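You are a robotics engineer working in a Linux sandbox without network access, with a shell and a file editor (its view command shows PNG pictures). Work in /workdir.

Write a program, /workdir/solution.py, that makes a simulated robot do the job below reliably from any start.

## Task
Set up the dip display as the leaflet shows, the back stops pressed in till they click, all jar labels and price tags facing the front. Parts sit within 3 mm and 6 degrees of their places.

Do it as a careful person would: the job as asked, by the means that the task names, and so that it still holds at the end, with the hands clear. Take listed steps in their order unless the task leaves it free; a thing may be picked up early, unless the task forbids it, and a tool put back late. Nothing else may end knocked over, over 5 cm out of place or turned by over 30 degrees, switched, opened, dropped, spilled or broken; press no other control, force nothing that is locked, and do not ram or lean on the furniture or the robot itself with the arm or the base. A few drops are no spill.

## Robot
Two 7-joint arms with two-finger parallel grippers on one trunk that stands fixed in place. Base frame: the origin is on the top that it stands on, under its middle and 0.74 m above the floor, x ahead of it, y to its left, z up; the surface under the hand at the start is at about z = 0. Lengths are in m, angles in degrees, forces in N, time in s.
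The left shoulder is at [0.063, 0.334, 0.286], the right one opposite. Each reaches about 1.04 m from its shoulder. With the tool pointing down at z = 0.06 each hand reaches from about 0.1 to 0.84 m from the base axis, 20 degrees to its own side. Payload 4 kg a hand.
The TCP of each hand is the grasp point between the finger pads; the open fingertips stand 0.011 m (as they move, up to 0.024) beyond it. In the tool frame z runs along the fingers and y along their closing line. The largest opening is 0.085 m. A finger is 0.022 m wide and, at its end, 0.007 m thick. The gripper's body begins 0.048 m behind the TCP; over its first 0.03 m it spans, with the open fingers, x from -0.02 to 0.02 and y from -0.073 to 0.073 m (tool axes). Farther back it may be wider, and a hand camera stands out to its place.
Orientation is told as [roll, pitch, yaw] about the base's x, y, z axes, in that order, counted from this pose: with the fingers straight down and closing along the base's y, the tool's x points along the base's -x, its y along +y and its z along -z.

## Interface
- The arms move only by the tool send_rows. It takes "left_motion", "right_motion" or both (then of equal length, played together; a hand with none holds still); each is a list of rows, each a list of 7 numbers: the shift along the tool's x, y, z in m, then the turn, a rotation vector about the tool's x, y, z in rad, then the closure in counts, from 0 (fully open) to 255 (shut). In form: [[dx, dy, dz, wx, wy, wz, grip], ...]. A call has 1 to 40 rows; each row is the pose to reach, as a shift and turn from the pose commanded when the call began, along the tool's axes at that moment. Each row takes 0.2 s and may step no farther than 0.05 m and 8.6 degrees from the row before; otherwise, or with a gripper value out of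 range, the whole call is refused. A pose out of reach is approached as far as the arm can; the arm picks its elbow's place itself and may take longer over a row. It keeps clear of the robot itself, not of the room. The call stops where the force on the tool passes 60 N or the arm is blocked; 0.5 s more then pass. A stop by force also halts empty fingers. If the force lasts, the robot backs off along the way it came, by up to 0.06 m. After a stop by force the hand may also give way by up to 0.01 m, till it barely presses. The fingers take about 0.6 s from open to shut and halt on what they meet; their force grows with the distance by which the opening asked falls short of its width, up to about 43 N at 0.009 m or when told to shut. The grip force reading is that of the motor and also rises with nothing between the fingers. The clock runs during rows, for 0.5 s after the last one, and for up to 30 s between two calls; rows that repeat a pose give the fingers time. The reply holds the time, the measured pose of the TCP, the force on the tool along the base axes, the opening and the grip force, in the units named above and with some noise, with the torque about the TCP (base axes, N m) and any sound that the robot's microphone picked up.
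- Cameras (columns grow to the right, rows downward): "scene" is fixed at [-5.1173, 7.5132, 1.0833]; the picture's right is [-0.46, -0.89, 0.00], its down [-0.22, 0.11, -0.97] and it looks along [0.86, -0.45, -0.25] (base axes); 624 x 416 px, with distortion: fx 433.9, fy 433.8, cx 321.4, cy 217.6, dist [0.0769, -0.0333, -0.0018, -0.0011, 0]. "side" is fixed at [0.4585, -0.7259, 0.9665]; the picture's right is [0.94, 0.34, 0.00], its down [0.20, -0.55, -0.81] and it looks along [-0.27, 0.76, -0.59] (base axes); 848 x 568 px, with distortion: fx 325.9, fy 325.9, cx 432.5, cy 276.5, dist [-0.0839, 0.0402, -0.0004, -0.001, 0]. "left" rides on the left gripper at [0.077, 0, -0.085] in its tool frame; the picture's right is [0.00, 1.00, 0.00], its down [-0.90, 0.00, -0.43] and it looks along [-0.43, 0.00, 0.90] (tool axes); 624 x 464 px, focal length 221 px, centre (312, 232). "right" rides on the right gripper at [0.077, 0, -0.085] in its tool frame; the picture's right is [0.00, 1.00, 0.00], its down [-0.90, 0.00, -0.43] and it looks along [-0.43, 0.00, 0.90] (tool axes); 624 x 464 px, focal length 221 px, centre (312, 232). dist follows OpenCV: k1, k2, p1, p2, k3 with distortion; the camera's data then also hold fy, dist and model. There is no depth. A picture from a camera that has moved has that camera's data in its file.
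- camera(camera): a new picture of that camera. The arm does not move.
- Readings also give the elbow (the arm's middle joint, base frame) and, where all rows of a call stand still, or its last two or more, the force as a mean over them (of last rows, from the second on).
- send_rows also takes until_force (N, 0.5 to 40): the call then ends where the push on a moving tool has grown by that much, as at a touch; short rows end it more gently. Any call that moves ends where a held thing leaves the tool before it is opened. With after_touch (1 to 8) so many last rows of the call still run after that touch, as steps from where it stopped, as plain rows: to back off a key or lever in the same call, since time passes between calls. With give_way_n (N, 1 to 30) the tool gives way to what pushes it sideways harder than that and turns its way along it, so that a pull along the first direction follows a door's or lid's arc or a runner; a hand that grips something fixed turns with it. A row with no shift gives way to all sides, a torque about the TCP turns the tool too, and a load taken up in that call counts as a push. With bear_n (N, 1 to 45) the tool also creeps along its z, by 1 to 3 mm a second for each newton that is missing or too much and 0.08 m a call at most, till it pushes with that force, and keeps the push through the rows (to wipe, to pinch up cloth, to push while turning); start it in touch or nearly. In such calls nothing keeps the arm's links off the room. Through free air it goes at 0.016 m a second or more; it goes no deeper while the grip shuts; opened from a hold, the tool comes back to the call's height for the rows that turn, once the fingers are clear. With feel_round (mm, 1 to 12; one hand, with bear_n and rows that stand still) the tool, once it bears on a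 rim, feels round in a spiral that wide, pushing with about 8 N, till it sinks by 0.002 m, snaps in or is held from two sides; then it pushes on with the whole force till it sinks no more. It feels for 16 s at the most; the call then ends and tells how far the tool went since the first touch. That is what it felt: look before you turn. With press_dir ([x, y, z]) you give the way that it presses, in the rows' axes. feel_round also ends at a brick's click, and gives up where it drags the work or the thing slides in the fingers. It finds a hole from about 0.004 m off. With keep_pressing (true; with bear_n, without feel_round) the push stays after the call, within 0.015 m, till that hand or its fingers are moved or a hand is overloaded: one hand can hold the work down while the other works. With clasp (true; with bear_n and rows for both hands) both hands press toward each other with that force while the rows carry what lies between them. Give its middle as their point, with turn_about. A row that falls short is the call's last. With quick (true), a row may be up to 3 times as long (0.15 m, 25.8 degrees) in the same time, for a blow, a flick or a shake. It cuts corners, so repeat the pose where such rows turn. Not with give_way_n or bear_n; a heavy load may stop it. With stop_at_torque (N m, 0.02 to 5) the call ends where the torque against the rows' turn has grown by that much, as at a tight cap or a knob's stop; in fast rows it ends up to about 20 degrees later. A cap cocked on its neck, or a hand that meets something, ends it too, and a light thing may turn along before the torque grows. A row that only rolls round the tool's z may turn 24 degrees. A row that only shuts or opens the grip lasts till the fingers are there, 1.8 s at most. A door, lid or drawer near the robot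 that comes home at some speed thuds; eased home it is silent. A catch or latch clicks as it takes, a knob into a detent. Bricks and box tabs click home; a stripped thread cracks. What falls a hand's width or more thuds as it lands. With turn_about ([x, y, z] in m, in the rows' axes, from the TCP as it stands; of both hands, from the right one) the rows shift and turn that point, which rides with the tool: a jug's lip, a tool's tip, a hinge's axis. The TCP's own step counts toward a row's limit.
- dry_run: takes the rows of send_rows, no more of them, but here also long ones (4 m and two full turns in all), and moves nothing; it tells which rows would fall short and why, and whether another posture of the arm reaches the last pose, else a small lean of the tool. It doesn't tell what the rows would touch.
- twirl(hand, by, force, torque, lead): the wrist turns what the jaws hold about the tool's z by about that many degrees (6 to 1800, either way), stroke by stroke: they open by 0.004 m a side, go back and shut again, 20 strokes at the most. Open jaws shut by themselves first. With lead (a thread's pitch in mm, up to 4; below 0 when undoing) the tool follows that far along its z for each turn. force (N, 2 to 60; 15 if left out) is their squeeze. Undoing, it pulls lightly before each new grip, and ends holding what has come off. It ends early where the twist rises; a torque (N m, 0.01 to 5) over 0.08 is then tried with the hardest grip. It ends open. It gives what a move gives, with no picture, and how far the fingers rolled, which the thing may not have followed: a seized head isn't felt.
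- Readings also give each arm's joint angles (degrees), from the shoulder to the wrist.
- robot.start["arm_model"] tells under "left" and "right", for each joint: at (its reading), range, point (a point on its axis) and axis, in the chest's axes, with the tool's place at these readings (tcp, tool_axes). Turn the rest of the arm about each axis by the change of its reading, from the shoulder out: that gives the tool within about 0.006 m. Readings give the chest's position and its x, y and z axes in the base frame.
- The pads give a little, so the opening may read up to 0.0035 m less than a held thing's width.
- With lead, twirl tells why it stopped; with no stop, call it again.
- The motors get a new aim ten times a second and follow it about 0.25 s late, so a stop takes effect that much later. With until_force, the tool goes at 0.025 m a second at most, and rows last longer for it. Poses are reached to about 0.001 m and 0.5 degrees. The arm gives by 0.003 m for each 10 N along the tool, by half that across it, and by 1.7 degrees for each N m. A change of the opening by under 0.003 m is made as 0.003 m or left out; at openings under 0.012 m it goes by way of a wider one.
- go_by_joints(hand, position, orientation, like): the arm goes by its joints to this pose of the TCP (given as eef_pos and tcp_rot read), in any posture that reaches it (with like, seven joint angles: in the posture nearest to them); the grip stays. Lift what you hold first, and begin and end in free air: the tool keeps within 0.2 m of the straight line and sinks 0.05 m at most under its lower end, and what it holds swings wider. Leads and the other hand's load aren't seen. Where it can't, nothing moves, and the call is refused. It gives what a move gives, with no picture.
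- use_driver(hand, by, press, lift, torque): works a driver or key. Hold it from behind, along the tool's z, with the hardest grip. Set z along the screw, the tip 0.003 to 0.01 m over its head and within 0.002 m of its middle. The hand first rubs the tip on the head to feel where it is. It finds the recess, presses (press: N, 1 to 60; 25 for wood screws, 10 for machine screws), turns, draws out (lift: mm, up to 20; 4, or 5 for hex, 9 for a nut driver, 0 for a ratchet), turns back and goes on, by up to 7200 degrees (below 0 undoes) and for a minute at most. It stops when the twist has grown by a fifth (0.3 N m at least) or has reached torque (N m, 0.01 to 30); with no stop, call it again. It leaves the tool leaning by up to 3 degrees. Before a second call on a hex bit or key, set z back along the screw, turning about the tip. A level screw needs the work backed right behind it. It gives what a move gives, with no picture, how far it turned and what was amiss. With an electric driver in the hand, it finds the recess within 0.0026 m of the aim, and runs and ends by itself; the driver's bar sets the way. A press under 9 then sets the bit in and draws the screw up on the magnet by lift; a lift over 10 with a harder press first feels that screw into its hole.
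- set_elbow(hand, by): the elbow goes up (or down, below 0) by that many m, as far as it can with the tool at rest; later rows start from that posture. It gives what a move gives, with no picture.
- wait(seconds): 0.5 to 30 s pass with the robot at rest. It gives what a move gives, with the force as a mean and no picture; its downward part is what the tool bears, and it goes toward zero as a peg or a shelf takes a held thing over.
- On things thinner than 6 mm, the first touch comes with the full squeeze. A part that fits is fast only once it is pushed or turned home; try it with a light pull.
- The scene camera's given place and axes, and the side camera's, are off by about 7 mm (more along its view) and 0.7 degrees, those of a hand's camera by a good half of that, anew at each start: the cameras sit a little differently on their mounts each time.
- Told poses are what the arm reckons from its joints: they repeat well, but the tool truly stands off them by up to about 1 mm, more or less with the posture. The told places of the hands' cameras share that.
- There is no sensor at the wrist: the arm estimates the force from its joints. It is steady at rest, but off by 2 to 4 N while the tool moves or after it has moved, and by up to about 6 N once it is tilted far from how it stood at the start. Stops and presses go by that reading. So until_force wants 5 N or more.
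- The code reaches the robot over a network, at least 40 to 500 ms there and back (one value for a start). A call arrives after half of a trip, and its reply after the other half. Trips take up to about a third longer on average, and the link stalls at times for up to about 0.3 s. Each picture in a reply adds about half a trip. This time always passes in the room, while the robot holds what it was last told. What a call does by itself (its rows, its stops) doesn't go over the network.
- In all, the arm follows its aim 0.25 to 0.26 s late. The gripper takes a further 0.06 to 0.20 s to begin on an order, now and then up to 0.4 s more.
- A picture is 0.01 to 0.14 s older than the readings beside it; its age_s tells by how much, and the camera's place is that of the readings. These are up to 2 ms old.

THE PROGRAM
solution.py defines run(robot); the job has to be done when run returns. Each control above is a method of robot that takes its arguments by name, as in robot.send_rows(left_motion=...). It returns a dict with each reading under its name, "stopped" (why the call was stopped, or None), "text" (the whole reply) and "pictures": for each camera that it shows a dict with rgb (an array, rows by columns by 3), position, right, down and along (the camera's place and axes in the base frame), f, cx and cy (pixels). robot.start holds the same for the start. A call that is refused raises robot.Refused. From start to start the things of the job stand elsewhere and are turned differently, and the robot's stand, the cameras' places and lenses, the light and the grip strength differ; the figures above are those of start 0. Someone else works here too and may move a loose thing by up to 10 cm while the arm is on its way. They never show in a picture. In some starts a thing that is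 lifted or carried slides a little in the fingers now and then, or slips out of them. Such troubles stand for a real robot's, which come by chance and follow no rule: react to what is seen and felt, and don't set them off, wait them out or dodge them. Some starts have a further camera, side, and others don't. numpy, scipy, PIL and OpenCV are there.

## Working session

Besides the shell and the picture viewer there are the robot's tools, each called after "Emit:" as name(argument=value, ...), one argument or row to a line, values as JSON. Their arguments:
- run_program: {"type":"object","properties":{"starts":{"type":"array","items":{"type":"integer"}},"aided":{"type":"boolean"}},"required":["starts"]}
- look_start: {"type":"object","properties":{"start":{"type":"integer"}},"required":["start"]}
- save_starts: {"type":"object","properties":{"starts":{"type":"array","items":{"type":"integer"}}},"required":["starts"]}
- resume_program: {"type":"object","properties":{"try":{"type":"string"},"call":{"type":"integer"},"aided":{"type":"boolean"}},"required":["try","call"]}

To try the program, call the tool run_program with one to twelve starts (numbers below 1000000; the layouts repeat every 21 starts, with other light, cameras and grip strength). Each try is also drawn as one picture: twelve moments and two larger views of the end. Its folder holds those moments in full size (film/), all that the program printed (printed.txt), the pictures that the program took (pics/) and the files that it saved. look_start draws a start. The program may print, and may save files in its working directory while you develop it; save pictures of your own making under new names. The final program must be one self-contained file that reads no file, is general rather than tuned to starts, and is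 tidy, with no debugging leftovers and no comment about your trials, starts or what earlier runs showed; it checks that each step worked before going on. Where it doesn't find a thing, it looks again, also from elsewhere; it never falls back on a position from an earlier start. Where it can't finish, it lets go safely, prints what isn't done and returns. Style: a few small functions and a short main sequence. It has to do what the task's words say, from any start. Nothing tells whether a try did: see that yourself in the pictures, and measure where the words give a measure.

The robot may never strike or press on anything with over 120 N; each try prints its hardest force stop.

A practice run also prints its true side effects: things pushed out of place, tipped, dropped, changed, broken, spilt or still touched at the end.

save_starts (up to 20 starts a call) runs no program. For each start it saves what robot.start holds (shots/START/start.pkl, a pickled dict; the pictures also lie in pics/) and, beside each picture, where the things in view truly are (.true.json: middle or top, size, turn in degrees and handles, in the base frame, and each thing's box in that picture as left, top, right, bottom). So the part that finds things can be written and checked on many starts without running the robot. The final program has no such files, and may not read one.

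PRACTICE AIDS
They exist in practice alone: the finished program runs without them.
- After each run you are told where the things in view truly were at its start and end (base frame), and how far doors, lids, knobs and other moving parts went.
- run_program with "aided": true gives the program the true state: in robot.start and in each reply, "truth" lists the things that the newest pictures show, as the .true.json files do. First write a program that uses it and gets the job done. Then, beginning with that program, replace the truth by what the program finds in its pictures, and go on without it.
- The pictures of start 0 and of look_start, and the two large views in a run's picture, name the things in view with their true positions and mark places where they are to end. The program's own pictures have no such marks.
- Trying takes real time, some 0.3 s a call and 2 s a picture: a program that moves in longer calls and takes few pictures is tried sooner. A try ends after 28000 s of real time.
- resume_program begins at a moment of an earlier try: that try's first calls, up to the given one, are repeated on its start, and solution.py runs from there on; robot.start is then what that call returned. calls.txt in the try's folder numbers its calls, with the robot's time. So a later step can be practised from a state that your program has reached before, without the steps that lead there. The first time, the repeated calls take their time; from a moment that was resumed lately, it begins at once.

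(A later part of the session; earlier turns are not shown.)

```bash
cd /workdir && cat src/c_see.py
```

```text
# ---------------------------------------------------------------- pictures

CELL = 0.004
LABEL = 80  # a jar's label reaches this many degrees to either side of its front
ROUND = np.array([heading(a) for a in range(360)])
TABLE = Body('table', pose())


def features(rgb):
    """Log colours in which hue counts for more than brightness."""
    logs = np.log(np.maximum(rgb, 0) + 20)
    return logs - 0.55 * logs.mean(-1, keepdims=True)


class View:
    """One picture of a hand's camera. `blockers` are the robot's parts as they stood then."""

    def __init__(self, picture, arm, blockers):
        axes = np.stack([picture['right'], picture['down'], picture['along']], 1)
        self.told = pose(picture['position'], Rotation.from_matrix(axes).as_matrix())
        self.arm, self.blockers = arm, blockers
        self.f, self.centre = picture['f'], np.array([picture['cx'], picture['cy']]) - 0.5
        self.rgb = cv2.GaussianBlur(picture['rgb'].astype(np.float32), (0, 0), 0.6)
        self.size = np.array(self.rgb.shape[1::-1])

    @property
    def pose(self):
        return self.told @ self.arm.mount

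    def pixels(self, points):
        local = apply(inv(self.pose), points)
        return local[..., :2] / np.maximum(local[..., 2:], 1e-4) * self.f + self.centre

    def rays(self, pixels):
        flat = (pixels - self.centre) / self.f
        return unit(np.c_[flat, np.ones(len(flat))] @ self.pose[:3, :3].T)

    def inside(self, pixels, rim=3):
        return ((pixels > rim) & (pixels < self.size - 1 - rim)).all(-1)

    def colours(self, pixels):
        """The white-balanced colours at a grid of pixels."""
        grid = pixels.astype(np.float32)
        return self.arm.gain * cv2.remap(self.rgb, grid[..., 0], grid[..., 1], cv2.INTER_CUBIC,
                                         borderMode=cv2.BORDER_REPLICATE)

    def unblocked(self):
        grid = np.stack(np.meshgrid(*(np.arange(n // 8) * 8 + 3.5 for n in self.size)), -1)
        free = Scene(self.blockers).cast(self.pose[:3, 3], self.rays(grid.reshape(-1, 2)))[1] < 0
        return cv2.erode(free.reshape(grid.shape[:2]).astype(np.uint8), np.ones((2, 2))) > 0

    def shows(self, pixels):
        """Which pixels lie in the picture and are not hidden by the robot."""
        cells = np.clip(pixels, 0, self.size - 1).astype(int) // 8
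        return self.inside(pixels) & self.unblocked[cells[..., 1], cells[..., 0]]


def grid_over(low, high, step):
    xs, ys = (np.arange(a, b + step / 2, step) for a, b in zip(low, high))
    return np.stack(np.meshgrid(xs, ys, [0.], indexing='ij'), -1)[:, :, 0]


def white_balance(arm, views):
    """Scale the camera's colours so that the bare table between the arms has its known tint."""
    pixels = [v.pixels(grid_over((0.1, -0.3), (0.4, 0.3), 0.01)) for v in views]
    seen = np.vstack([v.colours(p)[v.shows(p)] for v, p in zip(views, pixels)])
    logs = features(seen)
    crowd = (np.linalg.norm(logs[:, None] - logs[::10], axis=2) < 0.04).sum(1)
    arm.gain = arm.gain * TINTS['table'] / np.median(seen[np.linalg.norm(logs - logs[crowd.argmax()], axis=1) < 0.08], 0)


def layers(bodies, ground):
    """Bodies seen from straight above: the height, colour features and places of each patch of one colour."""
    scene = Scene(bodies)
    places = grid_over(scene.low.min(0)[:2] - 0.01, scene.high.max(0)[:2] + 0.01, 0.001).reshape(-1, 3)
    rays = unit(places - Z * 100)
    depth, _, tints = Scene(bodies + [ground]).cast(Z * 100, rays)
    keys = np.c_[((100 + depth * rays[:, 2]) / 0.005).round(), (tints / 25).round()]
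    out = []
    for key in np.unique(keys[np.isfinite(keys).all(1)], axis=0):
        own = (keys == key).all(1)
        if own.sum() > 80:
            out.append((key[0] * 0.005, features(tints[own].mean(0)), places[own]))
    return out


def search(views, bodies, low, high, yaws, ground=TABLE):
    """Slide and turn bodies over a region; the (match, pose) of the best places, the best first."""
    grid, patches, maps = grid_over(low, high, CELL), layers(bodies, ground), {}
    for height in {p[0] for p in patches}:
        maps[height] = np.zeros((*grid.shape[:2], 5), np.float32)
        for view in views:
            pixels, sight = view.pixels(grid + Z * height), view.pose[:3, 3] - grid
            logs, weight = features(view.colours(pixels)), view.shows(pixels) * unit(sight)[..., 2] ** 4
            maps[height] += weight[..., None] * np.dstack([logs, (logs ** 2).sum(-1), np.ones(grid.shape[:2])])
    reach = int(max(np.linalg.norm(p[2], axis=1).max() for p in patches) / CELL) + 1
    bins = (np.arange(-reach, reach + 2) - 0.5) * CELL
    shares = np.array([len(p[2]) ** 0.5 for p in patches])
    tints, matches = np.array([p[1] for p in patches]), []
    for yaw in yaws:
        kernels = [np.histogram2d(*apply(pose(turn=Z * yaw), p[2])[:, :2].T, (bins, bins))[0] / len(p[2]) for p in patches]
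        sums = np.array([share / shares.sum() * cv2.filter2D(maps[p[0]], -1, k, borderType=cv2.BORDER_CONSTANT)
                         for p, k, share in zip(patches, kernels, shares)])
        count = sums[..., 4].sum(0).clip(0.01)
        sums /= count[..., None]
        seen, wanted = sums[..., :3].sum(0), np.tensordot(sums[..., 4], tints, (0, 0))
        together = np.einsum('lxyc,lc->xy', sums[..., :3], tints) - (seen * wanted).sum(-1)
        spread = (sums[..., 3].sum(0) + np.tensordot(sums[..., 4], (tints ** 2).sum(1), (0, 0))
                  - (seen ** 2).sum(-1) - (wanted ** 2).sum(-1))
        trust = (count - 0.01) / (count + 0.04)
        matches.append(2 * together / (spread.clip(1e-3) + ((seen - wanted) ** 2).sum(-1)) * trust)
    best, turn = np.max(matches, 0), np.argmax(matches, 0)
    peaks = np.argwhere((best == maximum_filter(best, 11)) & (best > 0.1))
    return sorted(((best[i, j], pose(grid[i, j], Z * yaws[turn[i, j]])) for i, j in peaks), key=lambda p: -p[0])[:40]


class Edges:
    """The edges that some bodies should show in a view, and where the picture has them."""

    def __init__(self, view, bodies, others, reach):
        scene, eye = Scene(bodies + others + view.blockers), view.pose[:3, 3]
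        rows = []
        for i, (solid, body) in enumerate(zip(scene.solids, scene.owners)):
            if solid.crisp and body in bodies:
                planes = scene.planes[i][solid.faces]
                front = planes[..., :3] @ eye + planes[..., 3] > 0
                sharp = (planes[:, 0, :3] * planes[:, 1, :3]).sum(1) < 0.8
                keep = front.any(1) & (sharp | ~front.all(1))
                rows.append(np.c_[apply(body.pose, solid.points), solid.along @ body.pose[:3, :3].T,
                                  np.full(len(keep), i)][keep])
        rows = np.vstack(rows)
        rows = rows[view.inside(view.pixels(rows[:, :3]), 5)]
        sight = rows[:, :3] - eye
        rows = rows[scene.cast(eye, unit(sight), rows[:, 6].astype(int))[0] > np.linalg.norm(sight, axis=1) - MM]
        pixels = view.pixels(rows[:, :3])
        across = unit((view.pixels(rows[:, :3] + rows[:, 3:6] * 1e-4) - pixels) @ [[0, 1], [-1, 0]] + 1e-12)
        sides = [scene.cast(eye, view.rays(pixels + s * across))[2] for s in (-1, 1, -3.5, 3.5)]
        step = sides[1] - sides[0]
        keep = (np.linalg.norm(step, axis=1) > 35) & np.isfinite(sides[2] + sides[3]).all(1)
        self.view, self.points, self.across, self.expected = view, rows[keep, :3], across[keep], keep.sum()
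        self.found, self.strong = pixels[keep], np.zeros(self.expected, bool)
        if self.expected:
            self.trace(step[keep], reach)

    def trace(self, step, reach):
        """Look across each edge for the expected step in colour, the nearer the better."""
        offsets = np.arange(-reach - 1, reach + 1.01, 0.5)
        colours = self.view.colours(self.found[:, None] + offsets[:, None] * self.across[:, None])
        slope = colours[:, 2:] - colours[:, :-2]
        rise = (slope * unit(step)[:, None]).sum(-1)
        rise -= 0.5 * np.linalg.norm(slope - rise[..., None] * unit(step)[:, None], axis=-1)
        peaked = (rise[:, 1:-1] >= rise[:, :-2]) & (rise[:, 1:-1] >= rise[:, 2:])
        size = np.linalg.norm(step, axis=1)
        worth = peaked * np.minimum(rise[:, 1:-1], 0.4 * size[:, None]) * (1 - 0.5 * (offsets[2:-2] / reach) ** 2)
        k, i = worth.argmax(1) + 1, np.arange(len(step))
        before, top, after = rise[i, k - 1], rise[i, k], rise[i, k + 1]
        offset = offsets[k + 1] + 0.25 * (before - after) / np.minimum(before - 2 * top + after, -1e-6)
        self.strong = worth.max(1) > np.maximum(0.06 * size, 3)
        self.found = self.found + (self.strong * offset)[:, None] * self.across

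    def misses(self, change=np.eye(4)):
        return ((self.view.pixels(apply(change, self.points)) - self.found) * self.across).sum(1)[self.strong]


def match(views, bodies, others):
    """The share of the bodies' edges that the views show in their places, and how many there should be."""
    edges = [Edges(v, bodies, others, 2) for v in views]
    expected = sum(e.expected for e in edges)
    return sum((np.abs(e.misses()) < 1).sum() for e in edges) / max(expected, 1), expected


def clarity(view, bodies, others):
    """How much of some bodies a view shows, and how near."""
    return match([view], bodies, others)[1] / np.linalg.norm(view.pose[:3, 3] - bodies[0].pose[:3, 3]) ** 2


def colour_of(views, body, others):
    """Which of the lanes' colours the top of a jar or a tag has."""
    top, scene, hue = apply(body.pose, Z * body.solids[0].corners[:, 2].max()), Scene(others), np.zeros(3)
    for view in views:
        sight, pixel = top - view.pose[:3, 3], view.pixels(top[None, None])
        if view.shows(pixel) and scene.cast(view.pose[:3, 3], unit(sight)[None])[0] > np.linalg.norm(sight):
            hue += np.log(view.colours(pixel)[0, 0].clip(1)) / (sight @ sight)
    return max(LANES, key=lambda c: unit(np.log(TINTS[c]) - np.log(TINTS[c]).mean()) @ hue)


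def solve(misses, so_far, spread):
    """The change that makes the misses least, outliers aside, while the whole change keeps to its prior spread."""
    def residuals(x):
        miss = misses(x * spread)
        return np.r_[np.sign(miss) * np.sqrt(np.log1p(miss ** 2)), so_far / spread + x]

    return spread * least_squares(residuals, np.zeros(len(spread)), max_nfev=12, xtol=1e-3, ftol=1e-3).x


def spreads(shift, turn):
    """Six prior spreads from mm and degrees, each one number or three."""
    return np.r_[np.ones(3) * shift * MM, np.radians(np.ones(3) * turn)] + 1e-7


def fit(views, bodies, others, spread, reaches=(5, 3, 2), axes=None):
    """Move bodies as one till their edges lie on those of the views. `spread` counts along `axes`."""
    axes = pose(bodies[0].pose[:3, 3]) if axes is None else axes
    total = np.zeros(6)
    for reach in reaches:
        edges = [Edges(v, bodies, others, reach) for v in views]

        def change(six):
            return axes @ untwist(total + six) @ inv(untwist(total)) @ inv(axes)

        six = solve(lambda x: np.concatenate([e.misses(change(x)) for e in edges]) / (0.25 * reach), total, spread)
        for body in bodies:
            body.pose = change(six) @ body.pose
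        total += six
    return match(views, bodies, others)


def calibrate(arms, views, base, others):
    """Find how each camera sits on its hand, and the base's place with that, from views of the base."""
    spread = np.r_[spreads(4, 0.5), spreads(4, 0.5), spreads((5, 5, 0), (0, 0, 2))]
    for reach in (9, 6, 4, 3, 2, 2):
        edges = [Edges(v, [base], others, reach) for v in views]
        mounts, place = np.concatenate([twist(arm.mount) for arm in arms]), base.pose

        def misses(x):
            for arm, six in zip(arms, (mounts + x[:12]).reshape(2, 6)):
                arm.mount = untwist(six)
            base.pose = place @ untwist(x[12:])
            return np.concatenate([e.misses(base.pose @ inv(place)) for e in edges]) / (0.25 * reach)

        misses(solve(misses, np.r_[mounts, np.zeros(6)], spread))
    return min(match([v for v in views if v.arm is arm], [base], others)[0] for arm in arms)


def crispness(view, body, poses):
    """For each of many poses near a body's own: how clearly the view shows an outline there, of whatever colours."""
    scene, eye, rows = Scene([body]), view.pose[:3, 3], []
    for i, solid in enumerate(body.solids):
        front = scene.planes[i][solid.faces] @ np.r_[eye, 1] > 0
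        sight = apply(body.pose, solid.points) - eye
        alone = scene.cast(eye, unit(sight), np.full(len(sight), i))[0] > np.linalg.norm(sight, axis=1) + 0.003
        rows.append(np.stack([solid.points, solid.points + solid.along * 1e-4])[:, alone & (front[:, 0] != front[:, 1])])
    pixels, ahead = view.pixels(np.concatenate(rows, 1)[:, None] @ poses[:, :3, :3].transpose(0, 2, 1) + poses[:, None, :3, 3])
    along = unit(ahead - pixels + 1e-12)
    steps = [np.linalg.norm(np.log((view.colours(pixels + way).clip(0) + 20) / (view.colours(pixels - way).clip(0) + 20)), axis=-1)
             for way in (along @ [[0, 1], [-1, 0]], along)]
    excess = steps[0] - steps[1]
    return np.where(view.shows(pixels), excess / (np.abs(excess) + 0.06), 0.25).mean(1)


def hanging(view, arm):
    """The pose of a held part that may have slid and swung between the pads."""
    pad = arm.pose @ pose(Z * (tip(arm.gap) - 0.006))
    down = -pad[2, :3] * [1, 0, 1]
    best = np.array([15., 0, 0])
    for steps, counts in (((1.5, 1.5, 2), (13, 4, 25)), ((0.4, 0.4, 0.3), (4, 4, 6))):
        moves = best + list(itertools.product(*(np.arange(-n, n + 1) * s for s, n in zip(steps, counts))))
        poses = np.array([pad @ pose(turn=Y * swing) @ pose((down * slide + np.cross(Y, down) * aside) * MM)
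                          for slide, aside, swing in moves]) @ inv(pad) @ arm.held.pose
        k = (crispness(view, arm.held, poses) - np.abs(moves) @ [0.001, 0.004, 0.001]).argmax()
        best = moves[k]
    return poses[k]


def legibility(eye, jar, things, some=np.s_[:]):
    """Points on a jar's wall, by height and degree; how squarely an eye faces each, and how well it sees it."""
    wall = ROUND * 0.027 + np.arange(18, 44, 2)[:, None, None] * MM * Z
    points, normals = apply(jar.pose, wall[some]), unit(wall[some] * [1, 1, 0]) @ jar.pose[:3, :3].T
    far = np.linalg.norm(eye - points, axis=2)
    facing = ((eye - points) * normals).sum(-1) / far
    weight = ((facing - 0.33) / 0.3).clip(0, 1) * (0.25 / far) ** 2
    weight[weight > 0] *= things.cast(eye, unit(points - eye)[weight > 0])[0] > far[weight > 0]
    return points, facing, weight


def label_profile(view, jar, others):
    """For each degree round a jar: how pale a view shows it and how sharply that changes, each with its weight."""
    points, facing, weight = legibility(view.pose[:3, 3], jar, Scene(others))
    free = (weight > 0) & view.shows(view.pixels(points))
    weight *= cv2.erode(np.tile(free, 3).astype(np.uint8), np.ones((3, 7)))[:, 360:720]
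    blue = np.log(view.colours(view.pixels(points))[..., 2].clip(0) + 20) + facing  # glass is paler at a slant
    pale = np.sort(blue * (weight > 0), 0)[-2]
    weight = weight.mean(0) * ((weight > 0).sum(0) > 2)
    step = sum(np.roll(pale, -k) - np.roll(pale, k) for k in (3, 4)) / 2
    both = np.minimum(np.roll(weight, 4), np.roll(weight, -4))
    return np.array([((pale - 5.3) / 0.3).clip(-1, 1) * weight, weight, step * both, both, 0 * both])


def read_label(jar):
    """Turn a jar's pose to its label as seen so far; the odds of each turn, in degrees, that may remain."""
    pale, weight, step, both, belief = jar.label
    covered = np.abs((np.arange(360) - np.arange(360)[:, None]) % 360 - 180) < LABEL
    score = belief + 0.4 * covered @ (pale / (weight + 0.3))
    for side in (-1, 1):
        score += 25 * np.roll((np.minimum(-side * step, 0.9 * both) - 0.25 * both) / (both + 0.15), 180 - side * LABEL)
    turn = score.argmax()
    jar.pose, jar.label = jar.pose @ pose(turn=Z * turn), np.roll(jar.label, -turn, 1)
    odds = np.roll(np.exp(score - score.max()), -turn)
    return odds / odds.sum()
```

```bash
cd /workdir && cat src/e_room.py && cat src/f_work.py
```

```text
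# ---------------------------------------------------------------- the room

TOP = (0, -0.8), (0.56, 0.8)
YAWS = range(-48, 49, 6)


def from_above(target):
    """Rates a camera pose by how far it is from straight above a point."""
    return lambda camera: angle(camera[:3, 3] - target, Z) / 20


class Room:
    """The robot and what it knows of the things round it."""

    def __init__(self, robot):
        self.robot, self.arms = robot, [Arm(robot, name) for name in ('left', 'right')]
        self.frame = [Body('trunk', pose())] + [Body('column', pose(arm.shoulder)) for arm in self.arms]
        self.things = [TABLE, Body('backdrop', pose(X * 0.24)), Body('unknown', pose())]
        self.banned = set()

    def one(self, kind):
        return next(b for b in self.things if b.kind == kind)

    def others(self, bodies):
        return [b for b in self.things if b not in bodies]

    def group(self, body):
        """A body's holder with all that stands in it."""
        holder = body.holder or body
        return [holder] + [b for b in self.things if b.holder is holder]

    def scene(self, *without):
        return Scene(self.others(without) + self.frame)

    def other(self, arm):
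        return self.arms[1 - self.arms.index(arm)]

    def obstacles(self, arm):
        """What a hand keeps clear of on its way. Loose jars may stand anywhere on the table."""
        other = self.other(arm)
        return self.others([arm.held]) + [Body('jar height', pose())] + (other.bodies() if other.held else [])

    def go(self, arm, tool, gap=None):
        """Bring a hand to a pose and opening, with the other hand out of the way unless that holds something."""
        other = self.other(arm)
        for mover, *goal in [(other, other.rest, WIDEST)] * (not other.idle and not other.held) + [(arm, tool, gap)]:
            mover.travel(*goal, Scene(self.obstacles(mover)), Scene(self.frame + self.other(mover).bodies()))

    def look(self, arm):
        picture = self.robot.camera(camera=arm.name)['pictures'][arm.name]
        return View(picture, arm, self.frame + arm.bodies()[:1] + self.other(arm).bodies())

    def peek(self, target, far, dislike, arms=None):
        """Take a picture of a point from a good place."""
        options = [viewpoint(arm, target, far, Scene(self.obstacles(arm) + self.frame), dislike)
                   for arm in arms or self.arms]
        _, arm, tool = min(options, key=lambda o: o[0] + o[1].idle)
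        if tool is None:
            raise Trouble('found no place to look from')
        self.go(arm, tool, WIDEST)
        return self.look(arm)

    def study(self, part, sides, arms=None):
        """Take a picture of a whole part from a slant, from one of some sides."""
        corners = apply(part.pose, part.solids[0].corners)
        middle, others = corners.mean(0), self.scene(part)
        upper = corners[corners[:, 2] > middle[2]]

        def dislike(camera):
            eye, local = camera[:3, 3], apply(inv(camera), corners)
            behind_fingers = (np.abs(local[:, :2] / local[:, 2:] + [0, 0.45]) > [1.3, 0.53]).any(1)
            behind_things = others.cast(eye, unit(upper - eye))[0] < np.linalg.norm(upper - eye, axis=1)
            return min(angle(eye - middle, side + 0.7 * Z) for side in sides) / 8 + 10 * (behind_fingers.mean() + behind_things.mean())

        return self.peek(middle, 0.24, dislike, arms)

    def sweep(self, radius, bearings):
        """Pictures of the whole top from high above."""
        views = []
        for arm, bearing in itertools.product(self.arms, bearings):
            self.go(arm, arm.unchart([bearing * np.sign(arm.shoulder[1]), radius, 0.38, 0, 0, 0]), WIDEST)
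            views.append(self.look(arm))
        return views

    def locate(self, views, bodies, yaws, region=TOP, most=3):
        """The (match, bodies) for the best free place at which the views show bodies given about their origin."""
        known = [b for b in self.things if b.kind != 'unknown']
        taken, found = Scene(known + self.frame), []
        middles = np.array([apply(b.pose, b.solids[0].corners.mean(0)) for b in bodies])
        for _, where in search(views, bodies, *region, yaws):
            trial = [b.at(where @ b.pose) for b in bodies]
            if (len(found) < 4 and taken.distance(apply(where, middles), 0.01) > 0.005
                    and (not trial[0].colour or trial[0].colour == colour_of(views, trial[0], known))):
                best = sorted(views, key=lambda v: -clarity(v, trial, known))[:most]
                share, count = fit(best, trial, known, spreads((8, 8, 0), (0, 0, 4)), (7, 4, 2, 2))
                found.append((share * count / (count + 20), trial))
                if found[-1][0] > 0.6:
                    break
        return max(found, key=lambda f: f[0], default=(0, None))

    def discover(self, views, bodies, yaws, most=3):
        """Add bodies to the things where the views show them; look from elsewhere if they don't."""
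        for radius in (0.22, 0.4, None):
            share, found = self.locate(views, bodies, yaws, most=most)
            if share > 0.4:
                for part in found[1:]:
                    part.holder = found[0]
                self.things += found
                return found[0]
            if radius:
                views += self.sweep(radius, (-50, -10, 30, 70))
        raise Trouble(f'cannot find the {bodies[0]}')

    def survey(self):
        """Find the base, calibrate the hand cameras on it, then find all the parts."""
        self.go(self.arms[0], self.arms[0].rest)
        views = self.sweep(0.3, (65, 15, -35))
        for arm in self.arms:
            white_balance(arm, [v for v in views if v.arm is arm])
        base = self.discover(views, [Body('base', pose())], YAWS, most=1)
        self.one('backdrop').pose = base.pose
        for arm in self.arms[::-1]:
            own = []
            for _ in range(4):
                own.append(self.peek(base.pose[:3, 3], 0.28, lambda camera: from_above(base.pose[:3, 3])(camera)
                                     - min((apart(camera, v.pose)[1] for v in own), default=0) / 15, [arm]))
            views += own
        if calibrate(self.arms, views, base, [TABLE]) < 0.5:
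            raise Trouble('the cameras do not make out the base')
        self.one('backdrop').pose = base.pose
        for holder in ('rack', 'board'):
            self.discover(views, [Body(holder, pose())] + [Body(k, p, c) for k, c, p in SEATS[holder]], YAWS)
        for colour in list(LANES) * 2:
            self.discover(views, [Body('jar', pose(), colour)], [0])
        self.things.remove(self.one('unknown'))

    def review(self, view, also=None):
        """Check that the loose jars near a view still stand where they did, and note what it shows of their labels."""
        for jar in self.things:
            if jar.kind == 'jar' and (jar is also or not jar.holder) and apart(view.pose, jar.pose)[0] < 0.36:
                trial, others = jar.at(jar.pose), self.others([jar])
                share, count = fit([view], [trial], others, spreads((3, 3, 0), 0), (7, 4, 2))
                if count > 25 and (share < 0.3 or apart(trial.pose, jar.pose)[0] > 0.006):
                    raise Lost(jar, 'has been moved')
                if count > 25 and share > 0.55:
                    jar.label += label_profile(view, trial, others)

    def refind(self, part):
        """Look for a part round the place where it was last, then everywhere."""
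        self.things.remove(part)
        spot = part.pose[:3, 3] * [1, 1, 0]
        self.discover([self.peek(spot, 0.32, from_above(spot))], [part.at(pose())], [0])


# ---------------------------------------------------------------- handling parts

SUNK = dict(divider=0.012, stop=0.012, fence=0.014, tag=0.01, flag=0.015, jar=0.018)  # below the rim of the seat
LENGTHWAYS = dict(divider=X, fence=Y)
# Offsets (mm) at which a seat is felt for; between the rounds, the other hand sees how the part hangs.
SEARCH = ([(0, 0), (1, 0), (-1, 0)], [(0, 0), (0, 2), (0, -2), (2, 0), (-2, 0)], [(0, 0), (2, 2), (-2, -2), (2, -2), (-2, 2)])


def align(room, view, body):
    """Fit a body, with its holder and all in that, to a close view; how the group moved."""
    group, before = room.group(body), body.pose
    level = pose(group[0].pose[:3, 3] * [1, 1, 0], Z * yaw_of(group[0].pose)) @ inv(group[0].pose)
    for member in group:
        member.pose = level @ member.pose
    turn = (0.12, 0.12, 0.7) if group[0].kind in SEATS else (0, 0, 0 if body.kind == 'jar' else 2)
    fit([view], group, room.others(group), spreads((2, 2, 0.5), turn), (7, 4, 2, 2))
    return body.pose @ inv(before)


def measure(room, view, part):
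    """Where a view shows a part near its believed pose: a copy of it there, or None if it is missing."""
    seen = part.at(part.pose)
    middle = pose(apply(part.pose, part.solids[0].corners.mean(0)))
    spread = spreads((3, 3, 0), 0) if part.kind == 'jar' else spreads((1, 1, 4), (2, 2, 0.5))
    share, count = fit([view], [seen], room.others([part]), spread, (9, 6, 3, 2), middle)
    return None if count > 20 and share < 0.35 else seen


def face(room, jar, most):
    """Find how a jar is turned, with so many looks at where an end of its label is likely to be; whether that did it."""
    cameras, things = [], Scene(room.others([jar]))
    while (odds := read_label(jar))[5:-4].sum() > 0.001:
        if len(cameras) == most:
            return False
        ends = (np.roll(odds, 180 - LABEL) + np.roll(odds, 180 + LABEL)).reshape(-1, 5).sum(1)

        def dislike(camera):
            weight = legibility(camera[:3, 3], jar, things, np.s_[::3, 2::5])[2].mean(0)
            return (5 * any(apart(camera, c)[0] < 0.05 for c in cameras)
                    - 12 * ends @ (weight / (weight + jar.label[3, 2::5] + 0.3)))

        view = room.peek(jar.pose[:3, 3] + Z * 0.03, 0.24, dislike)
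        cameras.append(view.pose)
        room.review(view, jar)
    return True


def pick(room, arm, part, grasp):
    """Take a part and lift it clear of its seat."""
    room.go(arm, backed(part.pose @ grasp.pose), opening(grasp.width))
    view = room.look(arm)
    room.review(view)
    align(room, view, part)
    if not measure(room, view, part):
        raise Lost(part, 'is not where it was')
    tool = part.pose @ grasp.pose
    arm.move(backed(tool, 0.025))
    if arm.probe(tool, 10) > 0.003:
        arm.move(backed(tool))
        raise Trouble(f'the fingers met something at the {part}')
    arm.settle(tool)
    arm.fingers(0)
    if abs(arm.gap - grasp.width) > 0.004:
        arm.fingers(opening(grasp.width))
        arm.move(backed(tool))
        raise Trouble(f'the fingers missed the {part}')
    along_pads = twist(inv(tool) @ arm.pose) * [1, 0, 1, 0, 1, part.kind == 'jar']
    arm.held, arm.grasp, arm.width = part, inv(part.pose) @ tool @ untwist(along_pads), grasp.width
    part.holder, part.seated = None, False
    arm.move(shifted(tool, Z * 0.025), 0.007)


def gauge(room, arm):
    """See with the other hand's camera how the held part hangs in the fingers."""
    part, base = arm.held, room.group(room.one('base'))
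    view = room.study(part, [arm.pose[:3, 1], -arm.pose[:3, 1]], [room.other(arm)])
    seen = [b.at(b.pose) for b in base]
    fit([view], seen, room.others(base), spreads((2, 2, 0.5), (0.12, 0.12, 0.7)), (7, 4, 2, 2))
    view.told = base[0].pose @ inv(seen[0].pose) @ view.told
    part.pose = hanging(view, arm)
    arm.grasp = inv(part.pose) @ arm.pose


def lower(arm, ends, aside, seat):
    """Lower the held part, a little aside, to the first of some poses that the arm can reach; whether it went in."""
    kind = arm.held.kind
    for end in ends:
        tool = shifted(end @ arm.grasp, seat[:3, :3] @ np.r_[aside, 0] * MM)
        above = shifted(tool, Z * (arm.pose[2, 3] - tool[2, 3]))
        if arm.can_follow([above, shifted(tool, Z * 0.005), tool]):
            break
    else:
        return False
    lifted = apart(end, seat)[0]
    bottom = shifted(tool, -Z * (0 if lifted > MM else 0.012))
    arm.settle(above)
    arm.probe(bottom, 15)
    if kind in LENGTHWAYS and arm.pose[2, 3] - tool[2, 3] > 0.0025:
        arm.rub(end[:3, :3] @ LENGTHWAYS[kind] * 0.003)
        arm.probe(bottom, 15)
    if arm.pose[2, 3] - tool[2, 3] < max(0.0015, SUNK[kind] - lifted - 0.0035):
        return True
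    arm.move(shifted(arm.pose, Z * 0.004))
    return False


def centre(arm, end):
    """Set a jar down again till it stands on its spot, for no slot guides it."""
    for _ in range(4):
        off = (arm.held.pose - end)[:3, 3] * [1, 1, 0]
        if np.linalg.norm(off) < 0.0006:
            break
        aim = shifted(arm.pose, -off)
        arm.move(shifted(aim, Z * 0.003))
        arm.probe(shifted(aim, -Z * 0.008), 10)


def hover(room, arm, end):
    """The tool pose above a seat from which the held part can be moved about, even if it has slid."""
    things, part = Scene(room.others([arm.held])), Scene([arm.held.at(pose())])
    rise = next((h for h in np.arange(0.015, 0.09, 0.005) if things.clearance(part, shifted(end, Z * h)) > 0.006), 0.09)
    tool = end @ arm.grasp
    return shifted(tool, Z * (rise + SLIDE[arm.held.kind]) - 0.012 * tool[:3, 2] * [1, 1, 0])


def put(room, arm, seat):
    """Set the held part into a seat, feeling for it, and let it go."""
    part = arm.held
    holder = next((b for b in room.things if b.kind in SEATS and Scene([b]).distance(seat[None, :3, 3], 0.01) < MM), None)
    room.go(arm, hover(room, arm, ways_in(room, arm, seat)[0]))
    if holder:
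        seat = align(room, room.look(arm), holder) @ seat
    arm.clicked = False
    for tries in SEARCH:
        ends = ways_in(room, arm, seat)
        if any(lower(arm, ends, aside, seat) for aside in tries):
            break
        arm.move(hover(room, arm, ends[0]))
        gauge(room, arm)
    else:
        raise Trouble(f'the {part} does not go in')
    if part.kind == 'jar' and holder:
        centre(arm, seat)
    arm.held, part.pose, part.holder = None, seat, holder
    arm.fingers(opening(arm.width))
    arm.move(backed(arm.pose), 0.015)


def push(arm, free, most):
    """From a touch, bear down harder and harder, till there is a click or this force; then ease off."""
    sunk = np.zeros(3)
    while not arm.clicked and np.linalg.norm(arm.force) < most and sunk[2] > -0.06:
        force = arm.force - free
        step = np.r_[force[:2] * 0.0002, -0.005 if force[2] < 30 else -0.002]
        sunk += step
        if arm.nudge(step)['stopped']:
            return
    arm.nudge(-sunk)


def press(room, part):
    """Press a part home with the shut fingertips: a stop till it clicks, others till their top is at its height."""
    arm, touch = best_press(room, part)
    room.go(arm, shifted(part.pose @ touch, Z * 0.03), 0)
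    align(room, room.look(arm), part)
    tool = part.pose @ touch
    arm.settle(shifted(tool, Z * 0.015))
    free, arm.clicked = arm.force, False
    arm.probe(shifted(tool, -Z * 0.012), 10)
    if arm.pose[2, 3] - tool[2, 3] > (-0.004 if part.kind == 'stop' else 0.002):
        push(arm, free, 53 if part.kind == 'stop' else 20)
    proud = arm.pose[2, 3] - tool[2, 3]
    arm.nudge(Z * 0.002)
    arm.move(shifted(tool, Z * 0.03))
    if proud < -0.004:
        raise Lost(part, 'is not in its place')
    if part.kind == 'stop' and not arm.clicked or proud > 0.003:
        part.pose = shifted(part.pose, Z * max(proud, 0))
        raise Trouble(f'the {part} does not go home')
    return proud


def inspect(room, part, view):
    """Check in a view that a part sits in its seat on the base; if not, note where it is."""
    holder, before, part.holder = part.holder, part.pose, None
    part.pose = align(room, view, holder) @ before
    part.holder, seen = holder, measure(room, view, part)
    if not seen:
        raise Lost(part, 'is not in its place')
    corners = part.solids[0].corners
    off = np.linalg.norm(apply(seen.pose, corners) - apply(part.pose, corners), axis=1).max()
    if off > (0.0018 if part.kind == 'jar' else 0.003):
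        part.pose = seen.pose
        raise Trouble(f'the {part} is {off / MM:.0f} mm out of place')
    return off


def bring(room, kind, colour, place):
    """Move a part to its place on the base, or to a stand on the way; whether it is in its place."""
    goal = room.one('base').pose @ place
    parts = sorted((b for b in room.things if (b.kind, b.colour) == (kind, colour) and not b.seated),
                   key=lambda b: apart(b.pose, goal)[0])
    if kind == 'jar' or apart(parts[0].pose, goal)[0] < 0.02:
        parts = parts[:1]
    if kind == 'jar' and not parts[0].holder and not face(room, parts[0], 8):
        raise Trouble(f'cannot make out the label of the {parts[0]}')
    _, part, arm, grasp, seat = min((next_move(room, p, goal) for p in parts), key=lambda move: move.cost)
    if not part:
        room.banned.clear()
        raise Trouble(f'no hand can bring the {parts[0]} to its place')
    origin = part.pose
    try:
        pick(room, arm, part, grasp)
        put(room, arm, seat)
    except Lost:
        raise
    except Trouble:
        room.banned |= {(arm, g) for g in grasps(kind) if g.width == grasp.width and apart(g.pose, grasp.pose)[1] < 12}
        if arm.held:
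            put(room, arm, origin)
        raise
    if seat is not goal:
        part.label *= 0
        return False
    if kind == 'jar':
        inspect(room, part, room.look(arm))
        part.label *= 0
        part.label[4] = -(((np.arange(360) + 180) % 360 - 180) / 6) ** 2 / 2
        before = part.pose
        face(room, part, 2)
        print('   label check', round(yaw_of(part.pose) - yaw_of(before), 1))
        part.pose = before
    elif not (kind == 'stop' and arm.clicked):
        press(room, part)
    part.seated = True
    return True


def install(room, kind, colour, place):
    """Bring a part to its place, trying again after a mishap."""
    room.banned.clear()
    for _ in range(7):
        try:
            if bring(room, kind, colour, place):
                return
        except Lost as why:
            print(why)
            if 'moved' not in str(why):
                spot = why.part.pose[:3, 3] * [1, 1, 0]
                room.things.remove(why.part)
                room.peek(spot, 0.32, from_above(spot))
                room.peek(spot, 0.3, lambda camera: angle(camera[:3, 3] - spot, Z - X) / 10)
                return
            room.refind(why.part)
        except Trouble as why:
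            print(why)
            if any(arm.held for arm in room.arms):
                raise
    raise Trouble(f'the {kind} is not in its place')


def run(robot):
    room = Room(robot)
    try:
        room.survey()
        for step in STEPS:
            base = room.one('base').pose
            for seat in sorted(step, key=lambda s: min(np.hypot(*((base @ s[2])[:3, 3] - a.shoulder)[:2]) for a in room.arms)):
                install(room, *seat)
        room.go(room.arms[0], room.arms[0].rest)
    except Trouble as why:
        print('Not done:', why)
```

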